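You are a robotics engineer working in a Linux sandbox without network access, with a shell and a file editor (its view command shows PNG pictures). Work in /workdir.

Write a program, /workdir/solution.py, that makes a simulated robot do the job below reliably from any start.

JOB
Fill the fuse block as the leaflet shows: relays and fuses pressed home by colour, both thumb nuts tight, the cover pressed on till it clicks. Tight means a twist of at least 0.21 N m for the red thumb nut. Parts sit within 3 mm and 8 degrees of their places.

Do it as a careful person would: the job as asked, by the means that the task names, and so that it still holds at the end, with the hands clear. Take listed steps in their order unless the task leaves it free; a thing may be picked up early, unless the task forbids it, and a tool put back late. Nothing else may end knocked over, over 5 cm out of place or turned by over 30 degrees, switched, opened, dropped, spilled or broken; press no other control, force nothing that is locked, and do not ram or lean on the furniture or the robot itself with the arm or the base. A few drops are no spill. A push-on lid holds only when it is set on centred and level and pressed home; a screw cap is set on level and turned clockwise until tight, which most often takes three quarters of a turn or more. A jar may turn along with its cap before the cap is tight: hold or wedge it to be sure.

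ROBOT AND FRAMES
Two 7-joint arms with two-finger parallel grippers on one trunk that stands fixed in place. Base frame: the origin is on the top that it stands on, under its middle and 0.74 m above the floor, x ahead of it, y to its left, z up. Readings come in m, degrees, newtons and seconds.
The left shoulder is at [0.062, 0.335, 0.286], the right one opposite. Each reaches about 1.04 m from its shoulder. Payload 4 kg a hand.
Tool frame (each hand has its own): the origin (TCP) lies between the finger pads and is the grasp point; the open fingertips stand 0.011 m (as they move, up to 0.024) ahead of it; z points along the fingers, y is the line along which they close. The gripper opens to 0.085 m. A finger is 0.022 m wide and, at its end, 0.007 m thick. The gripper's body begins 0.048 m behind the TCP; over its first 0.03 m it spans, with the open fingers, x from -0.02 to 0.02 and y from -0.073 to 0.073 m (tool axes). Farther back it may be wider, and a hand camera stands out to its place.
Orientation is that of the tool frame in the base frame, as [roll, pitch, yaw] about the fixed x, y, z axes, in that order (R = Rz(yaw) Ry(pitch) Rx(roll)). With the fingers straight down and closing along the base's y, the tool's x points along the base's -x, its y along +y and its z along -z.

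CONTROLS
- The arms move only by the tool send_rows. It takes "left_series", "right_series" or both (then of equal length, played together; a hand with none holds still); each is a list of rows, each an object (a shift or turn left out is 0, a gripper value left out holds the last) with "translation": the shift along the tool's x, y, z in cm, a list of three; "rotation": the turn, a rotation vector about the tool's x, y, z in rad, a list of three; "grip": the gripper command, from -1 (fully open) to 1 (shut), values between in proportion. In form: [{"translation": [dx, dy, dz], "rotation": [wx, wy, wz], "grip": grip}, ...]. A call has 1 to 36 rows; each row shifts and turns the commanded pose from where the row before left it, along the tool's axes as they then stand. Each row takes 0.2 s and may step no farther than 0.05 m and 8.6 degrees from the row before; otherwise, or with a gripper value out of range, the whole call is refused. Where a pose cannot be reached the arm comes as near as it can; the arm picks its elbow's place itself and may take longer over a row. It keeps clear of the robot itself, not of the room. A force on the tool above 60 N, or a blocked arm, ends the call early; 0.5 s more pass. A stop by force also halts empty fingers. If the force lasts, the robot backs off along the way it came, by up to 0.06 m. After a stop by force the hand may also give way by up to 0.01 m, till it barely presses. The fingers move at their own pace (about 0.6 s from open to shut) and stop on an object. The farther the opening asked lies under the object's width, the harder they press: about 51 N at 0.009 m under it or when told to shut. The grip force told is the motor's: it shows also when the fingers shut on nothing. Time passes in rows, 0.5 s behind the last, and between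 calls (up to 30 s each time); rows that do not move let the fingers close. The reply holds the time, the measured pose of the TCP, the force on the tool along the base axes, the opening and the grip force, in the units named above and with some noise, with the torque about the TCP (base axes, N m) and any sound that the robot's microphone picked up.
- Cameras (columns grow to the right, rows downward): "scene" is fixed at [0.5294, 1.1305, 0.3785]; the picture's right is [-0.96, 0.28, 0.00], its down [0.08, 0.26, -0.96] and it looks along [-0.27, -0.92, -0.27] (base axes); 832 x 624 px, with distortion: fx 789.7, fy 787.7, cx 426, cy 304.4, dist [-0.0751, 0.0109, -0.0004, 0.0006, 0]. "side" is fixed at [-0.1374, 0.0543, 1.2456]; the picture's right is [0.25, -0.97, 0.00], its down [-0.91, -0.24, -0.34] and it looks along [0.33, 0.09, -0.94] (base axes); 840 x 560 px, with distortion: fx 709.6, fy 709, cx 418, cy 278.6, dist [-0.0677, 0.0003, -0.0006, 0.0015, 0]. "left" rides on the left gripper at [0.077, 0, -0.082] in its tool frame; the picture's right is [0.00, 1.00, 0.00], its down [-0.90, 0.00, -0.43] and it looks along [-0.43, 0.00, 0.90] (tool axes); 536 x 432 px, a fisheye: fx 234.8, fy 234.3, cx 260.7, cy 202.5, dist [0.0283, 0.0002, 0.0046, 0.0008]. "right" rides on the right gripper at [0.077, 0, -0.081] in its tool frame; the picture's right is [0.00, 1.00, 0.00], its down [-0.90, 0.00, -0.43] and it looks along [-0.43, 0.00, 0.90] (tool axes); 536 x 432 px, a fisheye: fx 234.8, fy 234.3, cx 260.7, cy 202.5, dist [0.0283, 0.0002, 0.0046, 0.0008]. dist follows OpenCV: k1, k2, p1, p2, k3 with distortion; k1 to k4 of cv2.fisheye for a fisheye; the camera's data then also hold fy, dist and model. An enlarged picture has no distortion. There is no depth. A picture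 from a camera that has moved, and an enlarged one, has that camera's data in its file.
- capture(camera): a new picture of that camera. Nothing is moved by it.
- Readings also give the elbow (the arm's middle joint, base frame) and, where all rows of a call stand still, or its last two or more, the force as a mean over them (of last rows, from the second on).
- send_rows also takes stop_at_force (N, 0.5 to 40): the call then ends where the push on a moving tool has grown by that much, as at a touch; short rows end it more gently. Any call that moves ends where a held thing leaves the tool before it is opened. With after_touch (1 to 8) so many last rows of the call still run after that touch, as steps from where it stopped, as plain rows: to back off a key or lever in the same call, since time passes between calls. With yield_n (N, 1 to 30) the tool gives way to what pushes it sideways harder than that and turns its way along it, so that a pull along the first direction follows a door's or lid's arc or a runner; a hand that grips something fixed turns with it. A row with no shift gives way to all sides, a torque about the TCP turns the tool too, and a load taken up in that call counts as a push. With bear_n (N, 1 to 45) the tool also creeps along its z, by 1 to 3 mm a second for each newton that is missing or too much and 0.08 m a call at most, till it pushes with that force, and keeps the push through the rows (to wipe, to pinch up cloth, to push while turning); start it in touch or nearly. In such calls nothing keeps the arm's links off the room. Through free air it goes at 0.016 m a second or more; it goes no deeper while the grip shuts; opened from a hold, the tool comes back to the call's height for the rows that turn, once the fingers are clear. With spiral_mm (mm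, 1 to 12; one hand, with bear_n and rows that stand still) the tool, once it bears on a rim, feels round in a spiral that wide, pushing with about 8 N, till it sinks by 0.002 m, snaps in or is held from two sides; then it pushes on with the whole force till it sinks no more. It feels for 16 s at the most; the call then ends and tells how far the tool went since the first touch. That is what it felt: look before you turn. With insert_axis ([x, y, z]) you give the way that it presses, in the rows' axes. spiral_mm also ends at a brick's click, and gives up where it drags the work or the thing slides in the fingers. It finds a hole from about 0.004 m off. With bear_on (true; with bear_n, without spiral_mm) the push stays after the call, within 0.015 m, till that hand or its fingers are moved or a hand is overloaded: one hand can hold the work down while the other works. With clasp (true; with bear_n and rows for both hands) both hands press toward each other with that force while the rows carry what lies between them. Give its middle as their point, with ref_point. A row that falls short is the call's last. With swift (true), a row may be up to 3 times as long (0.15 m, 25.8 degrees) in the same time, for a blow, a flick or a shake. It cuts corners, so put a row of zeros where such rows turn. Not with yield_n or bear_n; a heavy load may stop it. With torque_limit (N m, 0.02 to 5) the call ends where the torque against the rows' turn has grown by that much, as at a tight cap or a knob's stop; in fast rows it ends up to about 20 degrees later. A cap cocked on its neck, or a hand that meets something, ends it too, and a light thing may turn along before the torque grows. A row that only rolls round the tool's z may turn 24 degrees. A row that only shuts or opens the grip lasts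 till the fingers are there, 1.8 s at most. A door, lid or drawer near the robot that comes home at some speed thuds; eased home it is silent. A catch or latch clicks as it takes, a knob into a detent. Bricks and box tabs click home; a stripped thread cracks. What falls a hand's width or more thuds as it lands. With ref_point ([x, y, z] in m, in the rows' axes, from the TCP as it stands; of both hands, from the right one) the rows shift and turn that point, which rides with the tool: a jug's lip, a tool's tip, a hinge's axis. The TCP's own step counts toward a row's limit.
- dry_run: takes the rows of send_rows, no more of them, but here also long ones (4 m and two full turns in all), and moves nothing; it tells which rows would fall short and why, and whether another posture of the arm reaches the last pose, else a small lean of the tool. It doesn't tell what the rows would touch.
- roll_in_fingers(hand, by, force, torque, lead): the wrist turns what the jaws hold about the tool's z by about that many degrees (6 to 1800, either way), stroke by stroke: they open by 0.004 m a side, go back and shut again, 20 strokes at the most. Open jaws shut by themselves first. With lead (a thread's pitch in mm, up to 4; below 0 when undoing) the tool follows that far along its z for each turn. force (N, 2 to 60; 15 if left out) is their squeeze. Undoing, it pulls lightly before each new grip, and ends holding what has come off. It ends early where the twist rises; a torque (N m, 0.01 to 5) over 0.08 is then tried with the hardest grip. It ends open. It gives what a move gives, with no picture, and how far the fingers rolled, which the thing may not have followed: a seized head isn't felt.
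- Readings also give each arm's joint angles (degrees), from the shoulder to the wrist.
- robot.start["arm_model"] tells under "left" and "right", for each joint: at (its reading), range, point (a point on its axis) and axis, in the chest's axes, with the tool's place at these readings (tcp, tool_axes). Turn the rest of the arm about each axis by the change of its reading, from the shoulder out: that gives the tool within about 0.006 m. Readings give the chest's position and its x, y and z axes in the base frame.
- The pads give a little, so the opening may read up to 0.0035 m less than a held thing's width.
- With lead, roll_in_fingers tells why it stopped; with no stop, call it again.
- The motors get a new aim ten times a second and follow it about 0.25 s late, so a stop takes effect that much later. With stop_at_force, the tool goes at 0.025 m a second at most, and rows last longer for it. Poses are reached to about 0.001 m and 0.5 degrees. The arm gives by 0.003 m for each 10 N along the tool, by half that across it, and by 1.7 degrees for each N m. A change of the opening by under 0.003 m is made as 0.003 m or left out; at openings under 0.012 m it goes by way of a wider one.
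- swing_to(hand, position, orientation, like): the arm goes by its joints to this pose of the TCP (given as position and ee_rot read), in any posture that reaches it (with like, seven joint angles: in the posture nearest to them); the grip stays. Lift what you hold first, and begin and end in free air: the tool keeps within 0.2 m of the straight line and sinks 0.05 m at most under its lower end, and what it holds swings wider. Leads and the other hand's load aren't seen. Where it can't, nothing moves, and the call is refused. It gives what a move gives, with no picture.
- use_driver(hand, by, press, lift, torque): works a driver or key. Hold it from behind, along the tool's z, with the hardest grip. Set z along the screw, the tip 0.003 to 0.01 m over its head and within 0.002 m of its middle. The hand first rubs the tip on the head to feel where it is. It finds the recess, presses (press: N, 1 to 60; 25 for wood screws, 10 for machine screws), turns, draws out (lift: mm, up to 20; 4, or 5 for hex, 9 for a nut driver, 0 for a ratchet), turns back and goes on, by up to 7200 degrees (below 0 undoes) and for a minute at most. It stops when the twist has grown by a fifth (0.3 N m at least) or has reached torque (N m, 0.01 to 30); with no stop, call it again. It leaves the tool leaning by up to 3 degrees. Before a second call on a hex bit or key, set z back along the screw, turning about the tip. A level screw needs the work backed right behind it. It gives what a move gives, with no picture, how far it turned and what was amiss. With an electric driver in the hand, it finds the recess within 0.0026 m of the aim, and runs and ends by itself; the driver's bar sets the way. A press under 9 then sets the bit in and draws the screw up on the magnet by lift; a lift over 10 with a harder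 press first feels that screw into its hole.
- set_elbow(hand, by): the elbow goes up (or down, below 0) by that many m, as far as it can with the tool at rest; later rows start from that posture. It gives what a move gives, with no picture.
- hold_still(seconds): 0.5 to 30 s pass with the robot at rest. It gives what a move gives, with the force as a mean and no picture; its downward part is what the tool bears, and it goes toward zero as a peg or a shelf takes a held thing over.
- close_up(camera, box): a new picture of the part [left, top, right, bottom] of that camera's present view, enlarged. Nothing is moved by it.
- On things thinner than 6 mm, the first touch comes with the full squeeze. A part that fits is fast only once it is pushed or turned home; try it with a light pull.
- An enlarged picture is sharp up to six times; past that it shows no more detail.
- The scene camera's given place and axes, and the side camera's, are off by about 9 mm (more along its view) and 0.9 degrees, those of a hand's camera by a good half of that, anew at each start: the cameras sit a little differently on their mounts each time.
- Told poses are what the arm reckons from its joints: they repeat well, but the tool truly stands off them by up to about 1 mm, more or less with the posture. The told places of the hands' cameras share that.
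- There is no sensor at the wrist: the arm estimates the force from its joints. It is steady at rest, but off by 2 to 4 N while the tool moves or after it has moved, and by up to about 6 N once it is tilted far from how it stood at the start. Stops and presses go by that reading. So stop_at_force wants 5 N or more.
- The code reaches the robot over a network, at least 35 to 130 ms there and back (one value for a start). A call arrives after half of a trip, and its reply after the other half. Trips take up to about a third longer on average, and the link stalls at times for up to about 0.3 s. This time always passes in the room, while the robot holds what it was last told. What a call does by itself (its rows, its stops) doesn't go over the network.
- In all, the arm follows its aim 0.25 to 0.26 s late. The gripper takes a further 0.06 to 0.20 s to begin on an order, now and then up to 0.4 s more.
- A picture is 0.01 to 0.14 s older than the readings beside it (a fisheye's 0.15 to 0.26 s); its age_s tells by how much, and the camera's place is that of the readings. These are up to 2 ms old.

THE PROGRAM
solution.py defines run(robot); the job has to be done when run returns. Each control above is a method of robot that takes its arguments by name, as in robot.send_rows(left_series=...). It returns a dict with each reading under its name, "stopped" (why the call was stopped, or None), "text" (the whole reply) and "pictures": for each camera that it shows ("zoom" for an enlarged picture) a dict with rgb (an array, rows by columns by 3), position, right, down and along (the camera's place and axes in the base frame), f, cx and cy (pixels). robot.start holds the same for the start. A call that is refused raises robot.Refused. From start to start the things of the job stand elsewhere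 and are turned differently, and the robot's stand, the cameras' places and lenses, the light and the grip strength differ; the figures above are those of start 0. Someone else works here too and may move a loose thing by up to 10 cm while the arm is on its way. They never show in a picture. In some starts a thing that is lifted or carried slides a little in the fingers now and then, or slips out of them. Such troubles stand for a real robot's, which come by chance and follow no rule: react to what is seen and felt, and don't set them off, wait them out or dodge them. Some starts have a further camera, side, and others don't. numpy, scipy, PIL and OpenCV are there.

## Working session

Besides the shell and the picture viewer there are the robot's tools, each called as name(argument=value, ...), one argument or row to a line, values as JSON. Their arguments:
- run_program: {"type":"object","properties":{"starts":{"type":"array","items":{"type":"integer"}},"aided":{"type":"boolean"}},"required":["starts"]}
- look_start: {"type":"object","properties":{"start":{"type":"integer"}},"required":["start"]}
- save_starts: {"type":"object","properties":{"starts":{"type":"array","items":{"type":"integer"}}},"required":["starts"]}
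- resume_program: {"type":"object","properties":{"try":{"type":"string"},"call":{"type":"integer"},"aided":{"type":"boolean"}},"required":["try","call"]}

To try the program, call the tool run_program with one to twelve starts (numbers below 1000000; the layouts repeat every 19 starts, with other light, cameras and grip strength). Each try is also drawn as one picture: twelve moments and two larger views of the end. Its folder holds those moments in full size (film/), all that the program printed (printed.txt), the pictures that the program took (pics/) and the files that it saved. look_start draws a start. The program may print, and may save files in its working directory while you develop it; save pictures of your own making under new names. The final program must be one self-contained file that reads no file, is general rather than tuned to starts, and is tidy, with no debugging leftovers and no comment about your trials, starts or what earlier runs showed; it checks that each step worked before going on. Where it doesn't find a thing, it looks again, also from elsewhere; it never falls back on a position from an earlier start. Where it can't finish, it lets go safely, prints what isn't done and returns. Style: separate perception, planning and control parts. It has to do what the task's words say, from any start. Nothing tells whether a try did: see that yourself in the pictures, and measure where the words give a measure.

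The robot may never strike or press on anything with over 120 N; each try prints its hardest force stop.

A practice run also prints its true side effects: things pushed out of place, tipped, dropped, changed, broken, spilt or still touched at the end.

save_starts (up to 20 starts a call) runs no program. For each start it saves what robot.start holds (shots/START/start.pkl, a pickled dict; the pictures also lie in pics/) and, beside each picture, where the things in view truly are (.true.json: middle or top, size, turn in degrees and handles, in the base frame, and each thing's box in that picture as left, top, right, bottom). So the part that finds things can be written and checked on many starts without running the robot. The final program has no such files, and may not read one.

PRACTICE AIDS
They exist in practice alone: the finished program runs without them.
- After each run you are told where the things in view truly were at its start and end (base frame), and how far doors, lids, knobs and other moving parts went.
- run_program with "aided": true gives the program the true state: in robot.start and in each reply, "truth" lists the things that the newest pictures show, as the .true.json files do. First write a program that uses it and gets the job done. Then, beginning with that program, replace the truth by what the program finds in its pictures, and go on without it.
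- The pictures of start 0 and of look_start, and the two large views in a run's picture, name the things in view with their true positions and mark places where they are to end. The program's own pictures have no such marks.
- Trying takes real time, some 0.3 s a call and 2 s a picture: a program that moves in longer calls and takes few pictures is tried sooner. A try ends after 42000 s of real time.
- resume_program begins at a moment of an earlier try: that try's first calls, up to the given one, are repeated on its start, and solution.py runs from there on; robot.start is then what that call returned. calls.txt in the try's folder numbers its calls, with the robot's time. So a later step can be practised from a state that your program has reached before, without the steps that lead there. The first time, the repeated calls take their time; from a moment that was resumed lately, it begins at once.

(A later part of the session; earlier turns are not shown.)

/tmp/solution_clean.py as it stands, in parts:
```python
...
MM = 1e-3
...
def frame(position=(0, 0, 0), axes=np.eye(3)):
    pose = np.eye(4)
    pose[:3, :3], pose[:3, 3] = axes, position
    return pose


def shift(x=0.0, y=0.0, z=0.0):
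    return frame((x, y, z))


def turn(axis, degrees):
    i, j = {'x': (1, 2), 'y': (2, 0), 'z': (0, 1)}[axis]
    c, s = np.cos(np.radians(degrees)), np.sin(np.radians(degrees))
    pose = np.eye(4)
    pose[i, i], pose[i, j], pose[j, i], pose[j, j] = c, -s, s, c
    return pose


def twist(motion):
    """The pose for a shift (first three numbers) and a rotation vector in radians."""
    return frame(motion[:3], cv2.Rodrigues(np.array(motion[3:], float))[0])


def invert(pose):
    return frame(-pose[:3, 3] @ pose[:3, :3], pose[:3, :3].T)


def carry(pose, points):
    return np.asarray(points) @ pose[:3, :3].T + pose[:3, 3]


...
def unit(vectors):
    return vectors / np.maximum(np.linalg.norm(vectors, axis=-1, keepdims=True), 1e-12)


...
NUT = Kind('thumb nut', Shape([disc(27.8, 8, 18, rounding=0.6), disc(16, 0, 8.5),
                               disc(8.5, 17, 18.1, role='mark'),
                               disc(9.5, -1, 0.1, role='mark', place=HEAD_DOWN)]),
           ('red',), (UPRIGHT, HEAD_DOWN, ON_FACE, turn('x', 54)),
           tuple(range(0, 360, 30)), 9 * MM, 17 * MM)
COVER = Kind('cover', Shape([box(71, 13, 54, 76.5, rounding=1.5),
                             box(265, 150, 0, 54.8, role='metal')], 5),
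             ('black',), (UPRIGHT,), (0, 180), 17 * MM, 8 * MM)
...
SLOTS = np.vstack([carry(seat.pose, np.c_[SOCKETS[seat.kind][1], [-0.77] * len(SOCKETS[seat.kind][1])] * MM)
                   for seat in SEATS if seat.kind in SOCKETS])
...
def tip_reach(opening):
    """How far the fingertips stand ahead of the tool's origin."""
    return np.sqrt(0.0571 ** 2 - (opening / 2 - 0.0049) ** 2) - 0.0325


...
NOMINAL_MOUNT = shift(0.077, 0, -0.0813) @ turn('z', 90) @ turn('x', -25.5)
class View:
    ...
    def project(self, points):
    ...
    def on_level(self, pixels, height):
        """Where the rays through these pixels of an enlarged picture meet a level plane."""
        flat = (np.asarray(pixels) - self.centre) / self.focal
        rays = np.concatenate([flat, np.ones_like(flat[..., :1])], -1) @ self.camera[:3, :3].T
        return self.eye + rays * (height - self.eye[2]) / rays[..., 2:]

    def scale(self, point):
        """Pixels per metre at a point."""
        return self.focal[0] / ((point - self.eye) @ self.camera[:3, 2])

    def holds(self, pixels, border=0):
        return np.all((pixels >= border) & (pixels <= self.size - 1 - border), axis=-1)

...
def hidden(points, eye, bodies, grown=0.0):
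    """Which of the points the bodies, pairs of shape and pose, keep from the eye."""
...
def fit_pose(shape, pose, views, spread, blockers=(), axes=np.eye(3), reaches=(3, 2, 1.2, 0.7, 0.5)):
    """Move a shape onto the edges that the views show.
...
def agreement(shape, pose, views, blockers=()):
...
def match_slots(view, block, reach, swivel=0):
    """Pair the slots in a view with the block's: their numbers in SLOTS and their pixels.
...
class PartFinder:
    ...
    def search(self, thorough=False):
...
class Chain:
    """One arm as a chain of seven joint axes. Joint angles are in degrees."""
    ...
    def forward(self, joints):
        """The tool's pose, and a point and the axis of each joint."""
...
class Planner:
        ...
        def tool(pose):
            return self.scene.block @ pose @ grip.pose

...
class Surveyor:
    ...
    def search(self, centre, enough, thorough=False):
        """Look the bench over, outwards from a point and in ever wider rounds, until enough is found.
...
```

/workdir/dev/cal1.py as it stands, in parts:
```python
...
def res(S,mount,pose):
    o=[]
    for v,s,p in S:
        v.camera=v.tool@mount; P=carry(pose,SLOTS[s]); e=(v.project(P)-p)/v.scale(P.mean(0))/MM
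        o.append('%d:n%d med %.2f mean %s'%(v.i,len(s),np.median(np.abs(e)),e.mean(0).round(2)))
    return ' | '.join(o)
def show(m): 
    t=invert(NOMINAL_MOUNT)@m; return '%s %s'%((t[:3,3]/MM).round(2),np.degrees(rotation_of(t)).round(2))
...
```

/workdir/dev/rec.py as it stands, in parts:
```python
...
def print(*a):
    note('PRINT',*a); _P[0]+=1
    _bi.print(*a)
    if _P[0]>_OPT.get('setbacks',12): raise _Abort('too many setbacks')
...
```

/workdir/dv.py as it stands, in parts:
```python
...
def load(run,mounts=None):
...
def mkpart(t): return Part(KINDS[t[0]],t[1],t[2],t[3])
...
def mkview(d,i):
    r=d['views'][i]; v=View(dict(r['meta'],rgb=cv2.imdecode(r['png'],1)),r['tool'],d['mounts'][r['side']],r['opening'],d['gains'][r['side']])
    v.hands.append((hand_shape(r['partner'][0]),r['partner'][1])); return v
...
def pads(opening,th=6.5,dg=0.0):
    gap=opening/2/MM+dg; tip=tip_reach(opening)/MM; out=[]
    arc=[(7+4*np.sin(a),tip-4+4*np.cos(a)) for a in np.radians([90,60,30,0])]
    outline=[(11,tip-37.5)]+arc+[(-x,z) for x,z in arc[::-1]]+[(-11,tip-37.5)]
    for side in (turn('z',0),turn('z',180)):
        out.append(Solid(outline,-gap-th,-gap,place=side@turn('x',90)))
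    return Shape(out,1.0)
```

View /tmp/v.png

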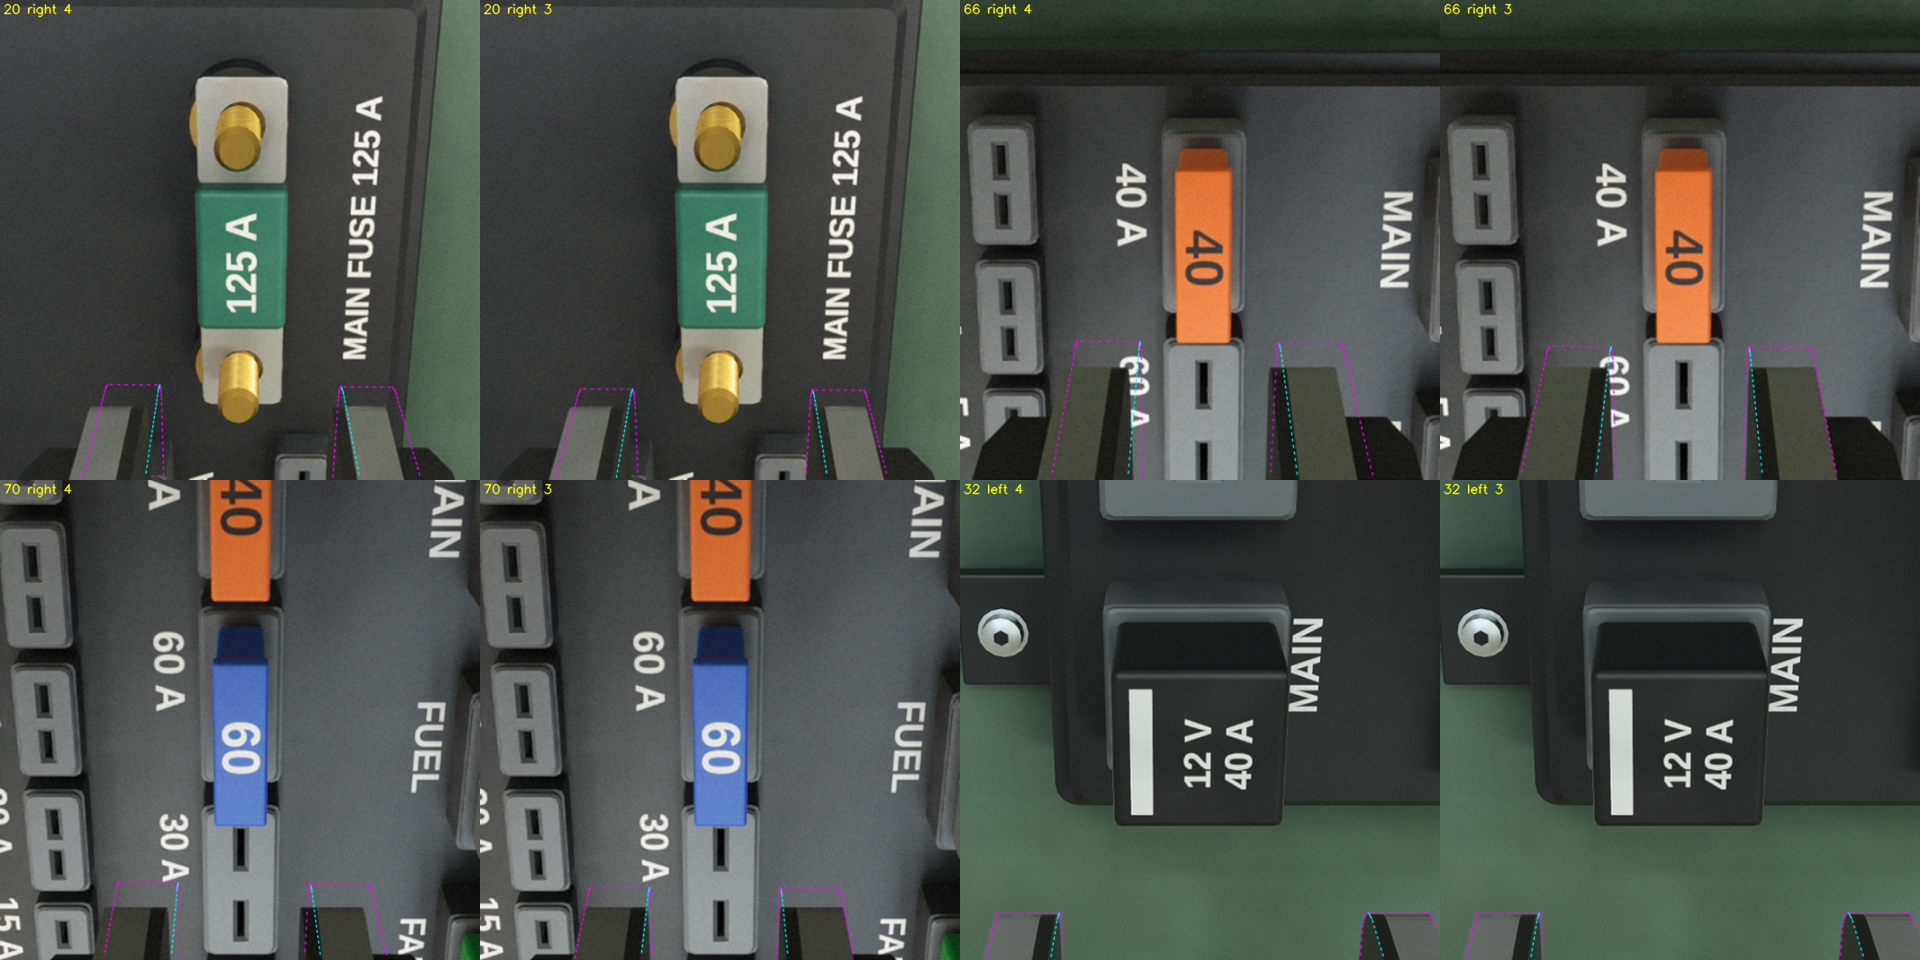

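```bash
cd /workdir && cat src/32_fit.py; cat > dev/cal3.py <<'E'
import sys; sys.path.insert(0,'dev')
from cal1 import *
def calib(cameras, block, zs=2, ts=0):
    spread = np.r_[[6 * MM] * 3, np.radians([0.7] * 3), [30 * MM] * 2, zs*MM, np.radians([ts]*2)]
    def poses(guess):
        return [(NOMINAL_MOUNT @ twist(m[:6]), block @ twist(np.r_[m[6:9],m[9:],0]) @ turn('z', 10 * guess[0])) for m in guess[1:].reshape(-1, 11) * spread]
    def misfits(guess):
        errors = [guess]
        for (mount, pose), sightings in zip(poses(guess), cameras):
            for view, slots, pixels in sightings:
                view.camera, points = view.tool @ mount, carry(pose, SLOTS[slots])
                errors.append((view.project(points) - pixels).ravel() / view.scale(points.mean(0)) / (0.4 * MM))
        return np.concatenate(errors)
    guess = least_squares(misfits, np.zeros(1 + 11 * len(cameras)), loss='soft_l1').x
    return poses(guess)
if __name__=='__main__':
    S,block,d=sightings('054')
    for zs,ts in((0,0),(3,0),(3,0.3)):
        P=calib([S['left'],S['right']],block,zs,ts)
        for k,side in enumerate(S): print(zs,ts,side,show(P[k][0]),P[k][1][:3,3]/MM,np.degrees(P[k][1][:2,2]),'\n    ',res(S[side],*P[k]))
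E
./py dev/cal3.py
```

```text
# ======================================================================================
# Perception: fitting a shape to the edges in pictures
# ======================================================================================

def hidden(points, eye, bodies, grown=0.0):
    """Which of the points the bodies, pairs of shape and pose, keep from the eye."""
    result = np.zeros(len(points), bool)
    if not len(points):
        return result
    centre = points.mean(0)
    spread, way = np.linalg.norm(points - centre, axis=1).max(), unit(eye - centre)
    for shape, pose in bodies:
        if np.linalg.norm(np.cross(carry(pose, shape.middle) - centre, way)) < spread + shape.radius:
            back = invert(pose)
            enter, leave = shape.crossings(carry(back, points), carry(back, eye), grown)
            result |= ((enter < leave) & (leave > 0) & (leave < 1)).any(0)
    return result


class Outline:
    """The points of a placed shape's edges that a view should show."""

    def __init__(self, shape, pose, view, blockers=()):
        eye = carry(invert(pose), view.eye)
        sight = unit(eye - shape.cores)
        first, second = (shape.firsts * sight).sum(1) > 0, (shape.seconds * sight).sum(1) > 0
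        keep = np.flatnonzero((first != second) | (first & shape.creased))
        rim, owners = (first != second)[keep], shape.owners[keep]
        bisectors = unit(shape.firsts[keep] + shape.seconds[keep])
        across = np.cross(shape.tangents[keep], sight[keep])
        lengths = shape.lengths[keep] * np.linalg.norm(across, axis=1)
        across = unit(across) * np.where((across * bisectors).sum(1) < 0, -1, 1)[:, None]
        points = shape.cores[keep] + shape.roundings[keep, None] * np.where(rim[:, None], across, bisectors)
        enter, leave = shape.crossings(points, eye)
        others = (enter < leave) & (owners != np.arange(len(enter))[:, None])
        on_body = shape.is_body[owners] & (owners >= 0)
        rim &= ~(others & (shape.is_body[:, None] == on_body)).any(0)
        points, across = carry(pose, points), across @ pose[:3, :3].T
        pixels = view.project(points)
        unhidden = ~(others & (leave > 0)).any(0)
        seen = unhidden & view.holds(pixels, 3)
        seen[seen] = ~hidden(points[seen] + 0.5 * MM * unit(view.eye - points[seen]), view.eye, blockers)
        self.in_sight = lengths[seen & on_body].sum() / max(lengths[unhidden & on_body].sum(), 1e-9)
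        self.view, self.points, self.across, self.pixels = view, points[seen], across[seen], pixels[seen]
        self.body_rim = (rim & on_body)[seen]
        self.weights = (lengths * np.where(rim, 1.0, 0.5))[seen] / MM
        step = view.project(self.points + self.across * 0.1 * MM) - self.pixels
        self.normals, self.scales = unit(step), np.linalg.norm(step, axis=1) / (0.1 * MM)

    def strength(self, offsets, blur=0.0):
        """How clearly (0 to 1) an edge runs the right way, at pixel offsets from the points."""
        xx, xy, yy = np.moveaxis(pick_pixels(self.view.edge_map(blur), self.pixels[:, None] + offsets), -1, 0)
        x, y = self.normals.T[..., None]
        contrast = np.sqrt(np.maximum((xx - yy) * (x * x - y * y) + 4 * xy * x * y, 0))
        return contrast / (contrast + 0.04)

    def match(self, reach):
        """How far outside each point the picture's edge lies, and how clear that edge is."""
        span = max(reach * np.median(self.scales), 1.5)
        steps = np.arange(-np.ceil(1.5 * span) - 1, np.ceil(1.5 * span) + 2)
        profile = self.strength(self.normals[:, None] * steps[:, None])
        before, here, after = profile[:, :-2], profile[:, 1:-1], profile[:, 2:]
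        peaks = here * (here >= before) * (here >= after)
        best = np.argmax(peaks * np.exp(-0.5 * (steps[1:-1] / span) ** 2), axis=1)
        before, here, after, peaks = (a[np.arange(len(best)), best] for a in (before, here, after, peaks))
        fraction = np.clip(0.5 * (after - before) / np.maximum(2 * here - before - after, 1e-6), -0.5, 0.5)
        return (steps[1:-1][best] + fraction) / self.scales, peaks

    def support(self):
        """For each point, 0 to 1: the picture has a clear edge right there."""
        offsets, clarity = self.match(0.6 * MM)
        tolerance = np.where(self.body_rim, 0.3, 0.45) * MM + 0.6 / self.scales
        return np.clip(clarity / 0.6, 0, 1) * np.exp(-0.5 * (offsets / tolerance) ** 2)


def fit_pose(shape, pose, views, spread, blockers=(), axes=np.eye(3), reaches=(3, 2, 1.2, 0.7, 0.5)):
    """Move a shape onto the edges that the views show.

    spread: how far it may be off, in mm along and in degrees about the given axes.
    """
    pivot = frame(carry(pose, shape.middle), axes)
    prior = 1 / np.r_[np.array(spread[:3]) * MM, np.radians(spread[3:])] ** 2
    motion, now = np.zeros(6), pose
    for reach in np.array(reaches) * MM:
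        slopes, offsets, weights = [np.zeros((0, 6))], [[]], [[]]
        for view in views:
            outline = Outline(shape, now, view, [*blockers, *view.hands])
            if len(outline.points):
                offset, clarity = outline.match(reach)
                lever = np.cross(outline.points - carry(now, shape.middle), outline.across)
                slopes.append(np.c_[outline.across @ axes, lever @ axes])
                offsets.append(offset)
                weights.append(outline.weights * clarity ** 2 / (0.4 * MM + 1.5 / outline.scales) ** 2)
        slopes, offsets, weights = map(np.concatenate, (slopes, offsets, weights))
        step = np.zeros(6)
        for _ in range(5):
            trust = weights / (1 + ((slopes @ step - offsets) / (0.4 * reach)) ** 2)
            step = np.linalg.solve(slopes.T * trust @ slopes + np.diag(prior),
                                   slopes.T @ (trust * offsets) - prior * motion)
        motion = motion + step
        now = pivot @ twist(motion) @ invert(pivot) @ pose
    return now


@dataclass
class Agreement:
    """How well a placed shape agrees with some views."""
    quality: float    # the share of its visible edges that the pictures show, its outline counting double
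    gain: float       # mm of edges that are there, less those that are not
    in_sight: float   # the share of its body's edges that the best view can see


def agreement(shape, pose, views, blockers=()):
    shown = expected = gain = in_sight = 0.0
    for view in views:
        outline = Outline(shape, pose, view, [*blockers, *view.hands])
        if len(outline.points):
            support = outline.support()
            shown += outline.weights @ support
            expected += outline.weights.sum()
            gain += outline.weights @ (support - np.where(outline.body_rim, 0.35, 0.45))
            in_sight = max(in_sight, outline.in_sight)
    return Agreement(shown / max(expected, 1.0), gain, in_sight)


def best_of(shape, poses, views, blockers=()):
    """The pose that agrees best with some views, and its quality. The first one has a small lead."""
    matches = [agreement(shape, pose, views, blockers) for pose in poses]
    best = np.argmax([match.gain + 0.04 * abs(match.gain) * (match is matches[0]) for match in matches])
    return poses[best], matches[best].quality


def slide_onto_edges(shape, pose, view, reach, blockers=()):
    """The best level shift of a shape within some reach, and what it gains."""
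    outline = Outline(shape, pose, view, blockers)
    if len(outline.points) < 5:
        return pose, -np.inf
    middle = carry(pose, shape.middle)
    grid = np.linspace(-reach, reach, 13)
    shifts = np.array([(x, y, 0) for x in grid for y in grid])
    blur = max(1, round(0.4 * (grid[1] - grid[0]) * view.scale(middle)))
    gains = outline.weights @ (outline.strength(view.project(middle + shifts) - view.project(middle), blur) - 0.3)
    return frame(shifts[gains.argmax()]) @ pose, gains.max()
0 0 left [-5.09 -1.35  4.53] [0.48 0.03 0.09] [358.85 239.6    0.  ] [0. 0.] 
     6:n36 med 0.06 mean [0.07 0.03] | 7:n36 med 0.13 mean [-0.15  0.06] | 8:n36 med 0.22 mean [ 0.06 -0.42] | 9:n35 med 0.11 mean [0.04 0.23]
0 0 right [-2.25  5.77  3.58] [-0.64  1.26 -0.64] [361.35 239.19   0.  ] [0. 0.] 
     10:n40 med 0.24 mean [-0.14  0.31] | 11:n37 med 0.41 mean [ 0.29 -0.48] | 12:n30 med 0.66 mean [-0.76  0.55] | 13:n32 med 0.36 mean [ 0.54 -0.27]
3 0 left [-4.7  -1.78  5.61] [ 0.53 -0.04  0.03] [358.6  239.66  -1.48] [0. 0.] 
     6:n36 med 0.11 mean [ 0.11 -0.07] | 7:n36 med 0.13 mean [-0.05  0.2 ] | 8:n36 med 0.14 mean [-0.08 -0.22] | 9:n35 med 0.07 mean [0.03 0.1 ]
3 0 right [-1.16  4.32  5.41] [-0.65  0.97 -0.59] [361.43 239.76  -2.96] [0. 0.] 
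     10:n40 med 0.15 mean [-0.16  0.13] | 11:n37 med 0.23 mean [ 0.58 -0.05] | 12:n30 med 0.30 mean [-0.4  -0.17] | 13:n32 med 0.07 mean [0.09 0.01]
3 0.3 left [-4.82 -2.02  5.61] [ 0.47 -0.01  0.03] [358.53 239.78  -1.71] [ 0.1  -0.16] 
     6:n36 med 0.11 mean [ 0.1  -0.07] | 7:n36 med 0.12 mean [-0.05  0.18] | 8:n36 med 0.13 mean [-0.08 -0.21] | 9:n35 med 0.07 mean [0.03 0.09]
3 0.3 right [-1.22  4.36  5.37] [-0.65  0.99 -0.59] [361.51 239.85  -2.87] [-0.12 -0.13] 
     10:n40 med 0.14 mean [-0.17  0.12] | 11:n37 med 0.25 mean [ 0.57 -0.04] | 12:n30 med 0.29 mean [-0.39 -0.15] | 13:n32 med 0.09 mean [0.09 0.  ]
```

```bash
cd /workdir && cat > dev/tips1.py <<'E'
import sys; sys.path.insert(0,'dev')
from cal1 import *
def tipfit(d,i,mount=None):
    v=mkview(d,i); v.hands=[]
    if mount is not None: v.camera=v.tool@mount
    w=d['views'][i]['opening']; sh=pads(w)
    tips=carry(v.tool,[[11*MM,s*(w/2+3*MM),tip_reach(w)-4*MM] for s in(-1,1)])
    if not v.holds(v.project(tips),35).all(): return None
    sight=unit(tips.mean(0)-v.eye); ax=np.c_[v.tool[:3,1],np.cross(sight,v.tool[:3,1]),sight]
    best=None
    for dy in(-3,0,3):
        p=fit_pose(sh,frame(ax[:,1]*dy*MM)@v.tool,[v],(3,3,0.01,0.01,0.01,0.3),axes=ax,reaches=(2,1.2,0.7,0.5))
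        a=agreement(sh,p,[v])
        if best is None or a.gain>best[0]: best=a.gain,a.quality,((p-v.tool)[:3,3]@ax/MM)[:2]
    return best
if __name__=='__main__':
  for f in sorted(glob.glob('runs/0[345]*/rec.pkl')):
    if not re.search(r'/(037|038|041|048|050|051|054)',f): continue
    d=pickle.load(open(f,'rb')); line=f[5:17]
    for side in('left','right'):
        I=[i for i,r in enumerate(d['views']) if r['side']==side and side not in r['state']['loads'] and ('look_at' in r['tag'] or 'take_up' in r['tag'])]
        R=[r for r in (tipfit(d,i) for i in I[:14]) if r and r[1]>0.4]
        if R: A=np.array([r[2] for r in R]); line+=' | %s n%d %s sd %s'%(side[0],len(R),np.median(A,0).round(1),(1.5*np.median(np.abs(A-np.median(A,0)),0)).round(1))
    print(line,flush=True)
E
./py dev/tips1.py
```

```text
037_start102 | l n12 [-0.   0.5] sd [0. 0.] | r n14 [0.1 0.6] sd [0.  0.1]
037_start106 | l n13 [1.2 0.3] sd [0.3 0. ] | r n14 [0.2 0.9] sd [0.1 0.1]
037_start107 | l n11 [0.4 0.2] sd [0. 0.] | r n13 [-0.6  0.7] sd [0.4 0. ]
037_start109 | l n12 [0.5 0.6] sd [0.1 0. ] | r n14 [0.4 0.5] sd [0. 0.]
037_start111 | l n12 [0.4 0.1] sd [0.1 0. ] | r n14 [0.2 0.3] sd [0. 0.]
037_start112 | l n11 [-0.2  0.5] sd [0.1 0.1] | r n13 [0.3 0.4] sd [0.2 0. ]
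037_start113 | l n8 [0.1 0.2] sd [0. 0.] | r n12 [0.2 0.2] sd [0.  0.1]
037_start118 | l n11 [0.2 0.1] sd [0. 0.] | r n13 [0.5 0.6] sd [0.  0.1]
037_start119 | l n12 [0.3 0.2] sd [0.1 0. ] | r n13 [-0.   0.7] sd [0.  0.1]
038_start120 | l n13 [0.1 0.3] sd [0.  0.1] | r n13 [-0.   0.4] sd [0.1 0. ]
038_start122 | l n13 [0.5 0.3] sd [0. 0.] | r n11 [-0.3  0.6] sd [0.6 0. ]
038_start123 | l n12 [-0.1 -0.1] sd [0.1 0. ] | r n14 [0.2 0.4] sd [0. 0.]
038_start124 | l n13 [0.3 0.3] sd [0.  0.1] | r n14 [0.3 0.3] sd [0.1 0. ]
038_start126 | l n11 [0.8 0.2] sd [0.2 0. ] | r n14 [0.2 0.6] sd [0. 0.]
038_start127 | l n14 [0.3 0.3] sd [0.1 0.1] | r n13 [-0.1  0.3] sd [0.1 0. ]
038_start129 | l n6 [0.4 0.2] sd [0.3 0. ] | r n11 [0.7 0.7] sd [0.2 0. ]
038_start130 | l n13 [-0.2  0.2] sd [0. 0.] | r n14 [0.1 0.5] sd [0.1 0. ]
038_start132 | l n11 [-0.   0.3] sd [0.1 0.1] | r n12 [0.4 0.4] sd [0.  0.1]
038_start133 | l n12 [0.5 0.2] sd [0.1 0. ] | r n14 [0.4 0.3] sd [0. 0.]
038_start137 | l n12 [0.3 0.1] sd [0. 0.] | r n14 [0.3 0.7] sd [0.1 0. ]
038_start138 | l n9 [-0.   0.5] sd [0.  0.1] | r n13 [-0.1  1.4] sd [0.1 0. ]
041_start134 | l n12 [0.1 0.4] sd [0. 0.] | r n13 [0.3 0.2] sd [0.  0.1]
041_start135 | l n13 [0.1 0.5] sd [0.  0.1] | r n12 [-0.4  0.4] sd [0.4 0. ]
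041_start136 | l n14 [-0.4  0.2] sd [0.1 0. ] | r n13 [0.3 0.4] sd [0. 0.]
041_start140 | l n13 [0.2 0.3] sd [0.1 0. ] | r n13 [0.3 0.5] sd [0.1 0.1]
041_start144 | l n5 [0.4 0.2] sd [0.1 0. ] | r n2 [-0.4  0.1] sd [0.5 0.1]
041_start147 | l n13 [0.3 0.4] sd [0. 0.] | r n14 [0.3 0.9] sd [0.1 0.1]
048_start162 | l n12 [0.5 0.5] sd [0.2 0. ] | r n14 [0.1 0.1] sd [0. 0.]
048_start163 | l n14 [0.1 0.3] sd [0. 0.] | r n14 [-0.2  0.8] sd [0.1 0. ]
048_start164 | l n10 [0.1 0.4] sd [0. 0.] | r n14 [0.4 0.5] sd [0.1 0. ]
048_start165 | l n13 [0.3 0.4] sd [0.6 0.1] | r n13 [-0.5  0.4] sd [0.1 0. ]
048_start166 | l n13 [0.2 0.2] sd [0. 0.] | r n13 [0.4 1. ] sd [0.  0.1]
048_start167 | l n7 [-0.2  0.4] sd [0.1 0.1] | r n12 [-0.4  0.4] sd [0.1 0. ]
048_start168 | l n11 [-0.2  0.5] sd [0.1 0. ] | r n14 [0.1 0.3] sd [0.1 0.1]
048_start169 | l n10 [0.1 0.4] sd [0. 0.] | r n14 [-0.3 -0.5] sd [0. 0.]
048_start170 | l n10 [-0.5  0.3] sd [0.2 0. ] | r n13 [0.3 1.6] sd [0.1 0.1]
048_start171 | l n13 [0.5 0.4] sd [0.1 0. ] | r n14 [0.3 0.3] sd [0. 0.]
048_start172 | l n12 [0.2 0.4] sd [0.  0.1] | r n14 [0.4 0.5] sd [0.1 0. ]
048_start173 | l n12 [0.1 0.2] sd [0. 0.] | r n14 [0.6 0.5] sd [0. 0.]
050_start174 | l n13 [0.2 0.6] sd [0. 0.] | r n14 [0.1 0.1] sd [0. 0.]
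050_start175 | l n13 [0.1 0.2] sd [0.1 0. ] | r n14 [-0.6  1.2] sd [0.1 0.1]
050_start176 | l n13 [0.2 0.3] sd [0.1 0.1] | r n14 [ 0.6 -0.2] sd [0.  0.1]
050_start177 | l n4 [0.3 0.1] sd [0.  0.1] | r n6 [-0.1  0.3] sd [0. 0.]
050_start178 | l n9 [-0.2  0.5] sd [0.1 0. ] | r n5 [0.5 0.4] sd [0.  0.1]
050_start179 | l n10 [0.  0.4] sd [0. 0.] | r n10 [-0.4 -0.1] sd [0.3 0. ]
050_start180 | l n12 [0.1 0.5] sd [0.1 0.1] | r n13 [0.1 0.1] sd [0. 0.]
050_start181 | l n14 [0.8 0.4] sd [0.2 0. ] | r n10 [0.4 0.5] sd [0.  0.1]
051_start182 | l n9 [-0.2  0.2] sd [0.2 0.1] | r n10 [-0.   0.3] sd [0.1 0. ]
051_start183 | l n11 [1.  0.3] sd [0.3 0. ] | r n14 [-0.4  0.2] sd [0.4 0. ]
051_start184 | l n13 [0.4 0.4] sd [0.1 0. ] | r n13 [-0.1  0.3] sd [0.1 0. ]
051_start185 | l n12 [0.4 0.4] sd [0. 0.] | r n12 [-0.2  0.5] sd [0. 0.]
051_start186 | l n10 [-0.2  0.4] sd [0.  0.1] | r n12 [-0.5  0.2] sd [0.1 0. ]
051_start187 | l n12 [0.5 0.2] sd [0.1 0. ] | r n14 [0.  0.5] sd [0. 0.]
051_start188 | l n10 [0.3 0.3] sd [0.1 0.1] | r n14 [0.4 0.6] sd [0.2 0. ]
051_start189 | l n10 [0.3 0.1] sd [0.1 0.1] | r n14 [0.4 0.3] sd [0.  0.1]
051_start190 | l n12 [-0.   0.2] sd [0.1 0. ] | r n13 [0.4 0.4] sd [0. 0.]
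051_start191 | l n13 [0.7 0.5] sd [0.1 0. ] | r n14 [-0.  0.] sd [0.1 0. ]
051_start192 | l n13 [0.2 0.3] sd [0. 0.] | r n14 [0.  0.5] sd [0. 0.]
051_start193 | l n13 [ 0.1 -0.4] sd [0. 0.] | r n14 [-0.4  0.7] sd [0.4 0. ]
054_start212 | l n12 [-0.9  0.1] sd [0.1 0. ] | r n13 [-1.4  2.4] sd [0.1 0.2]
```

```bash
cd /workdir && cat > dev/cal4.py <<'E'
import sys; sys.path.insert(0,'dev')
from cal1 import *
from tips1 import tipfit
store=[]
for f in sorted(glob.glob('runs/0[345]*/rec.pkl')):
    if not re.search(r'/(037|038|041|048|050|051|054)',f): continue
    d=pickle.load(open(f,'rb')); S,block,_=sightings(d)
    st=d['start']; chest=frame(st['chest position'],np.array(st['chest axes']).T); E={}
    for side in S:
        I=[i for i,r in enumerate(d['views']) if r['side']==side and side not in r['state']['loads'] and ('look_at' in r['tag'] or 'take_up' in r['tag'])]
        R=[r for r in (tipfit(d,i) for i in I[:8]) if r and r[1]>0.4]
        off=np.median([r[2] for r in R],0)
        tip=np.array([11*MM,0,tip_reach(0.03)-4*MM]); m=d['mounts'][side]; sight=unit(tip-m[:3,3]); ax=np.c_[[0,1,0],np.cross(sight,[0,1,0])]
        ray=unit(carry(invert(m),tip+ax@off*MM))
        held=[]
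        for i,r in enumerate(d['views']):
            if r['side']==side and ('line_up' in r['tag'] or 'look_at' in r['tag'] or i>14 and r['tag'] in('search','approach')) and len(held)<16:
                v=mkview(d,i); s,p=match_slots(v,d['blocks'][side],4*MM)
                if len(s):
                    bl=[mkpart(q).body for q in r['state']['fitted'].values()]+[(mkpart(q).kind.shape,v.tool@q[2]) for k,(q,w) in r['state']['loads'].items() if k==side]
                    ok=~hidden(carry(d['blocks'][side],SLOTS[s]),v.eye,bl+v.hands,4*MM); s,p=s[ok],p[ok]
                if len(s)>=5: v.rgb=None; v.hands=[]; v.i=i; v.joints=r['joints']; v.edge_maps={}; held.append((v,s,p))
        for v,s,p in S[side]: v.rgb=None; v.hands=[]
        E[side]=dict(S=S[side],held=held,tip=tip,ray=ray,chain=Chain(st['arm_model'][side],chest))
    store.append((f[5:17],E,block))
pickle.dump(store,open('/tmp/cals2.pkl','wb')); print(len(store),np.mean([len(E[s]['held']) for _,E,_ in store for s in E]))
E
time ./py dev/cal4.py
```

```text
60 5.725
real	4m28.211s
user	4m19.139s
sys	0m5.456s
```

```bash
cd /workdir && cat > dev/cal5.py <<'E'
import sys; sys.path.insert(0,'dev')
from cal1 import *
store=pickle.load(open('/tmp/cals2.pkl','rb'))
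for f,E,block in store:
    for side in E:
        for v,s,p in E[side]['S']+E[side]['held']:
            t,P,A=E[side]['chain'].forward(v.joints); v.J=np.vstack([np.cross(A,v.tool[:3,3]-P).T,A.T])
def true_tool(v,dq):
    m=v.J@dq; return frame(v.tool[:3,3]+m[:3],Rotation.from_rotvec(m[3:]).as_matrix()@v.tool[:3,:3])
def fit(E,block,tips=0,zs=0,js=0,own=30,alls=False,bias=0.35,sig=0.4):
    spread=np.r_[[6*MM]*3,np.radians([0.7]*3),[own*MM]*2,zs*MM,np.radians([js]*7)]
    def poses(g): return [(NOMINAL_MOUNT@twist(m[:6]),block@shift(*g[1:3]*30*MM)@shift(*m[6:9])@turn('z',10*g[0]),m[9:]) for m in g[3:].reshape(2,-1)*spread]
    def mis(g):
        e=[g]
        for (mount,pose,dq),side in zip(poses(g),E):
            for v,s,p in E[side]['S']+(E[side]['held'] if alls else []):
                v.camera=true_tool(v,dq)@mount; X=carry(pose,SLOTS[s]); e.append((v.project(X)-p).ravel()/v.scale(X.mean(0))/(sig*MM))
            if tips: e.append(np.tile(tiperr(E[side],mount,bias)/0.4,tips))
        return np.concatenate(e)
    return poses(least_squares(mis,np.zeros(3+2*len(spread)),loss='soft_l1').x)
def tiperr(e,m,bias=0.35):
    x=carry(invert(m),e['tip']); r=e['ray']*(x@e['ray'])-x
    return np.array([r[0],r[1]*1.05])/MM-[0.15,bias]
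def score(E,P):
    out=[]
    for (mount,pose,dq),side in zip(P,E):
        es=[]
        for v,s,p in E[side]['held']:
            v.camera=true_tool(v,dq)@mount; X=carry(pose,SLOTS[s]); es.append(np.linalg.norm(np.median((v.project(X)-p)/v.scale(X.mean(0))/MM,0)))
        out.append((np.mean(es) if es else np.nan,np.max(es) if es else np.nan,np.linalg.norm(tiperr(E[side],mount))))
    return out
if __name__=='__main__':
    f,E,block=store[-1]
    for k in (dict(),dict(tips=30,zs=2),dict(tips=30,js=0.1,own=0.3,zs=0.3),dict(tips=30,js=0.1,own=0.3,zs=0.3,alls=True),dict(tips=30,js=0.3,own=0.01,alls=True)):
        P=fit(E,block,**k); print(k,np.round(score(E,P),2).tolist())
        for p in P: print('    ',show(p[0]),p[1][:3,3]/MM,np.degrees(p[2]))
    for k in (dict(),dict(tips=30),dict(tips=30,zs=1),dict(tips=30,zs=2),dict(tips=30,js=0.05,own=0.3,zs=0.3),dict(tips=30,js=0.1,own=0.3,zs=0.3),dict(js=0.05,own=0.3,zs=0.3)):
        A=np.array([score(E,fit(E,block,**k)) for f,E,block in store]).reshape(-1,3)
        print(k,*[np.nanpercentile(A[:,c],[50,90,100]) for c in range(3)],flush=True)
E
time ./py dev/cal5.py
```

```text
{} [[0.37, 0.52, 0.95], [2.05, 2.65, 2.59]]
     [-5.09 -1.35  4.53] [0.48 0.03 0.09] [358.85 239.6    0.  ] [-0. -0. -0. -0. -0. -0. -0.]
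     [-2.25  5.77  3.58] [-0.64  1.26 -0.64] [361.35 239.19   0.  ] [0. 0. 0. 0. 0. 0. 0.]
{'tips': 30, 'zs': 2} [[0.44, 0.54, 0.14], [0.87, 1.33, 0.14]]
     [-3.46 -0.69  4.89] [ 0.71 -0.38 -0.01] [358.76 239.54  -0.59] [ 0.  0. -0.  0.  0. -0. -0.]
     [0.51 3.87 5.59] [-0.71  0.57 -0.69] [361.45 239.74  -3.37] [0. 0. 0. 0. 0. 0. 0.]
{'tips': 30, 'js': 0.1, 'own': 0.3, 'zs': 0.3} [[0.53, 0.67, 0.09], [0.51, 0.81, 0.04]]
     [-3.44 -0.84  4.55] [ 0.63 -0.38  0.02] [357.74 240.3   -0.27] [ 0.   -0.09 -0.    0.19  0.08 -0.06 -0.03]
     [1.16 3.75 5.75] [-0.76  0.34 -0.24] [357.89 240.08  -0.08] [ 0.36 -0.3   0.02 -0.02 -0.01  0.34  0.02]
{'tips': 30, 'js': 0.1, 'own': 0.3, 'zs': 0.3, 'alls': True} [[0.26, 0.4, 0.16], [0.22, 0.66, 0.02]]
     [-3.45 -0.9   4.53] [ 0.62 -0.4   0.09] [357.97 240.15  -0.07] [ 0.02 -0.02  0.05  0.07  0.04  0.04 -0.05]
     [1.24 3.46 5.25] [-0.87  0.33 -0.21] [358.09 240.79  -0.08] [ 0.46 -0.16  0.08 -0.22  0.01  0.42 -0.  ]
{'tips': 30, 'js': 0.3, 'own': 0.01, 'alls': True} [[0.29, 0.47, 0.13], [0.23, 0.63, 0.01]]
     [-2.91 -0.89  4.51] [ 0.63 -0.58  0.54] [357.51 240.95   0.  ] [ 0.26 -0.11  0.36  0.19  0.03  0.01 -0.57]
     [1.23 3.41 5.17] [-0.89  0.33 -0.21] [357.51 240.95   0.  ] [ 0.53 -0.17  0.09 -0.21  0.03  0.43 -0.  ]
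{} [0.3  0.5  2.05] [0.49 0.77 2.65] [0.29 0.72 2.59]
{'tips': 30} [0.32 0.52 1.16] [0.52 0.84 2.42] [0.06 0.15 0.31]
{'tips': 30, 'zs': 1} [0.31 0.46 0.93] [0.48 0.83 1.74] [0.06 0.14 0.27]
{'tips': 30, 'zs': 2} [0.31 0.46 0.93] [0.48 0.84 1.76] [0.06 0.14 0.27]
{'tips': 30, 'js': 0.05, 'own': 0.3, 'zs': 0.3} [0.3  0.5  1.09] [0.46 0.84 1.27] [0.04 0.09 0.28]
{'tips': 30, 'js': 0.1, 'own': 0.3, 'zs': 0.3} [0.32 0.53 1.38] [0.51 0.92 1.38] [0.03 0.09 0.26]
{'js': 0.05, 'own': 0.3, 'zs': 0.3} [0.31 0.47 0.89] [0.48 0.85 1.07] [0.31 0.66 1.54]
real	1m43.946s
user	1m41.452s
sys	0m0.123s
```

```bash
cd /workdir && cat > dev/cal6.py <<'E'
import sys; sys.path.insert(0,'dev')
from cal1 import *
store=pickle.load(open('/tmp/cals2.pkl','rb'))
for f,E,block in store:
    d=pickle.load(open(glob.glob(f'runs/{f}*/rec.pkl')[0],'rb'))
    for side in E: E[side]['far']=[]
    for i,r in enumerate(d['views']):
        T=r['truth']; 
        if r['tag']!='take_up' or not T or not r['state']['loose']: continue
        T=[t for t in (T['things'] if isinstance(T,dict) else T) if 'centre' in t]
        part=min(map(mkpart,r['state']['loose']),key=lambda p:np.linalg.norm(p.middle-carry(r['tool'],[0,0,0.04])))
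        if part.kind in(NUT,COVER) or not T: continue
        v=mkview(d,i); pose=fit_pose(part.kind.shape,part.pose,[v],(1,1,0.05,0.3,0.3,3))
        if agreement(part.kind.shape,pose,[v]).quality<0.75: continue
        c=carry(pose,np.mean(part.kind.shape.bounds,0)); t=min(T,key=lambda t:np.linalg.norm(c-t['centre']))
        if np.linalg.norm(c-t['centre'])>0.008: continue
        px=v.project(c); v.rgb=None; v.hands=[]; v.edge_maps={}; v.joints=r['joints']; v.i=i
        E[r['side']]['far'].append((v,np.array(t['centre']),px))
pickle.dump(store,open('/tmp/cals3.pkl','wb')); print(np.mean([len(E[s]['far']) for _,E,_ in store for s in E]),t['centre'])
E
time ./py dev/cal6.py
sed -i 's#cals2.pkl#cals3.pkl#; s#E\[side\]\[.S.\]+E\[side\]\[.held.\]:#E[side]["S"]+E[side]["held"]+E[side]["far"]:#' dev/cal5.py
cat > dev/cal7.py <<'E'
import sys; sys.path.insert(0,'dev')
from cal5 import *
def far(E,P):
    out=[]
    for (mount,pose,dq),side in zip(P,E):
        es=[]
        for v,c,px in E[side]['far']:
            v.camera=true_tool(v,dq)@mount; es.append(v.on_level(px,c[2])-c)
        out.append(np.array(es).reshape(-1,3)[:,:2]/MM)
    m=[np.median(o,0) if len(o) else np.full(2,np.nan) for o in out]
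    return [np.nanmean([np.linalg.norm(x) for x in m]),np.linalg.norm(m[0]-m[1]),np.mean(np.concatenate([np.linalg.norm(o-x,axis=1) for o,x in zip(out,m)]))]
for k in eval(sys.argv[1]):
    Ps=[fit(E,block,**k) for f,E,block in store]
    A=np.array([score(E,P) for (f,E,b),P in zip(store,Ps)]).reshape(-1,3); B=np.array([far(E,P) for (f,E,b),P in zip(store,Ps)])
    print(k,'\n   block',np.nanpercentile(A[:-2,0],[50,90,100]),A[-2:,0],'far abs',np.nanpercentile(B[:-1,0],[50,90,100]),'l-r',np.nanpercentile(B[:-1,1],[50,90,100]),'scatter',np.nanpercentile(B[:-1,2],[50,90]),'212:',B[-1],flush=True)
E
time ./py dev/cal7.py "[dict(),dict(tips=30,zs=1),dict(tips=30,js=0.05,own=0.0),dict(tips=30,js=0.02,own=0.0),dict(tips=30,js=0.05,own=0.0,sig=1.0),dict(tips=10,js=0.03,own=0.0,sig=1.0)]"
```

```text
8.583333333333334 [0.482, -0.097, 0.004]
{} 
   block [0.3  0.48 0.79] [0.37 2.05] far abs [0.44 0.88 1.59] l-r [0.61 1.42 2.04] scatter [0.43 0.55] 212: [1.35 2.11 0.83]
{'tips': 30, 'zs': 1} 
   block [0.31 0.46 0.93] [0.43 0.87] far abs [0.4  0.77 1.38] l-r [0.61 1.3  1.66] scatter [0.42 0.57] 212: [1.26 2.17 0.61]
{'tips': 30, 'js': 0.05, 'own': 0.0} 
   block [0.29 0.49 0.8 ] [0.38 0.55] far abs [0.46 0.81 1.37] l-r [0.43 0.95 1.17] scatter [0.43 0.56] 212: [0.33 0.4  0.43]
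{'tips': 30, 'js': 0.02, 'own': 0.0} 
   block [0.29 0.47 0.76] [0.41 0.59] far abs [0.37 0.5  1.11] l-r [0.39 0.73 0.88] scatter [0.41 0.55] 212: [0.36 0.37 0.42]
{'tips': 30, 'js': 0.05, 'own': 0.0, 'sig': 1.0} 
   block [0.29 0.49 0.84] [0.47 0.66] far abs [0.37 0.5  1.16] l-r [0.41 0.73 0.88] scatter [0.42 0.55] 212: [0.35 0.42 0.43]
{'tips': 10, 'js': 0.03, 'own': 0.0, 'sig': 1.0} 
   block [0.3  0.47 0.88] [0.46 0.74] far abs [0.35 0.52 1.17] l-r [0.42 0.71 0.89] scatter [0.42 0.54] 212: [0.4  0.41 0.43]
real	0m52.934s
user	0m47.639s
sys	0m1.664s

real	1m23.851s
user	1m20.376s
sys	0m0.086s
```

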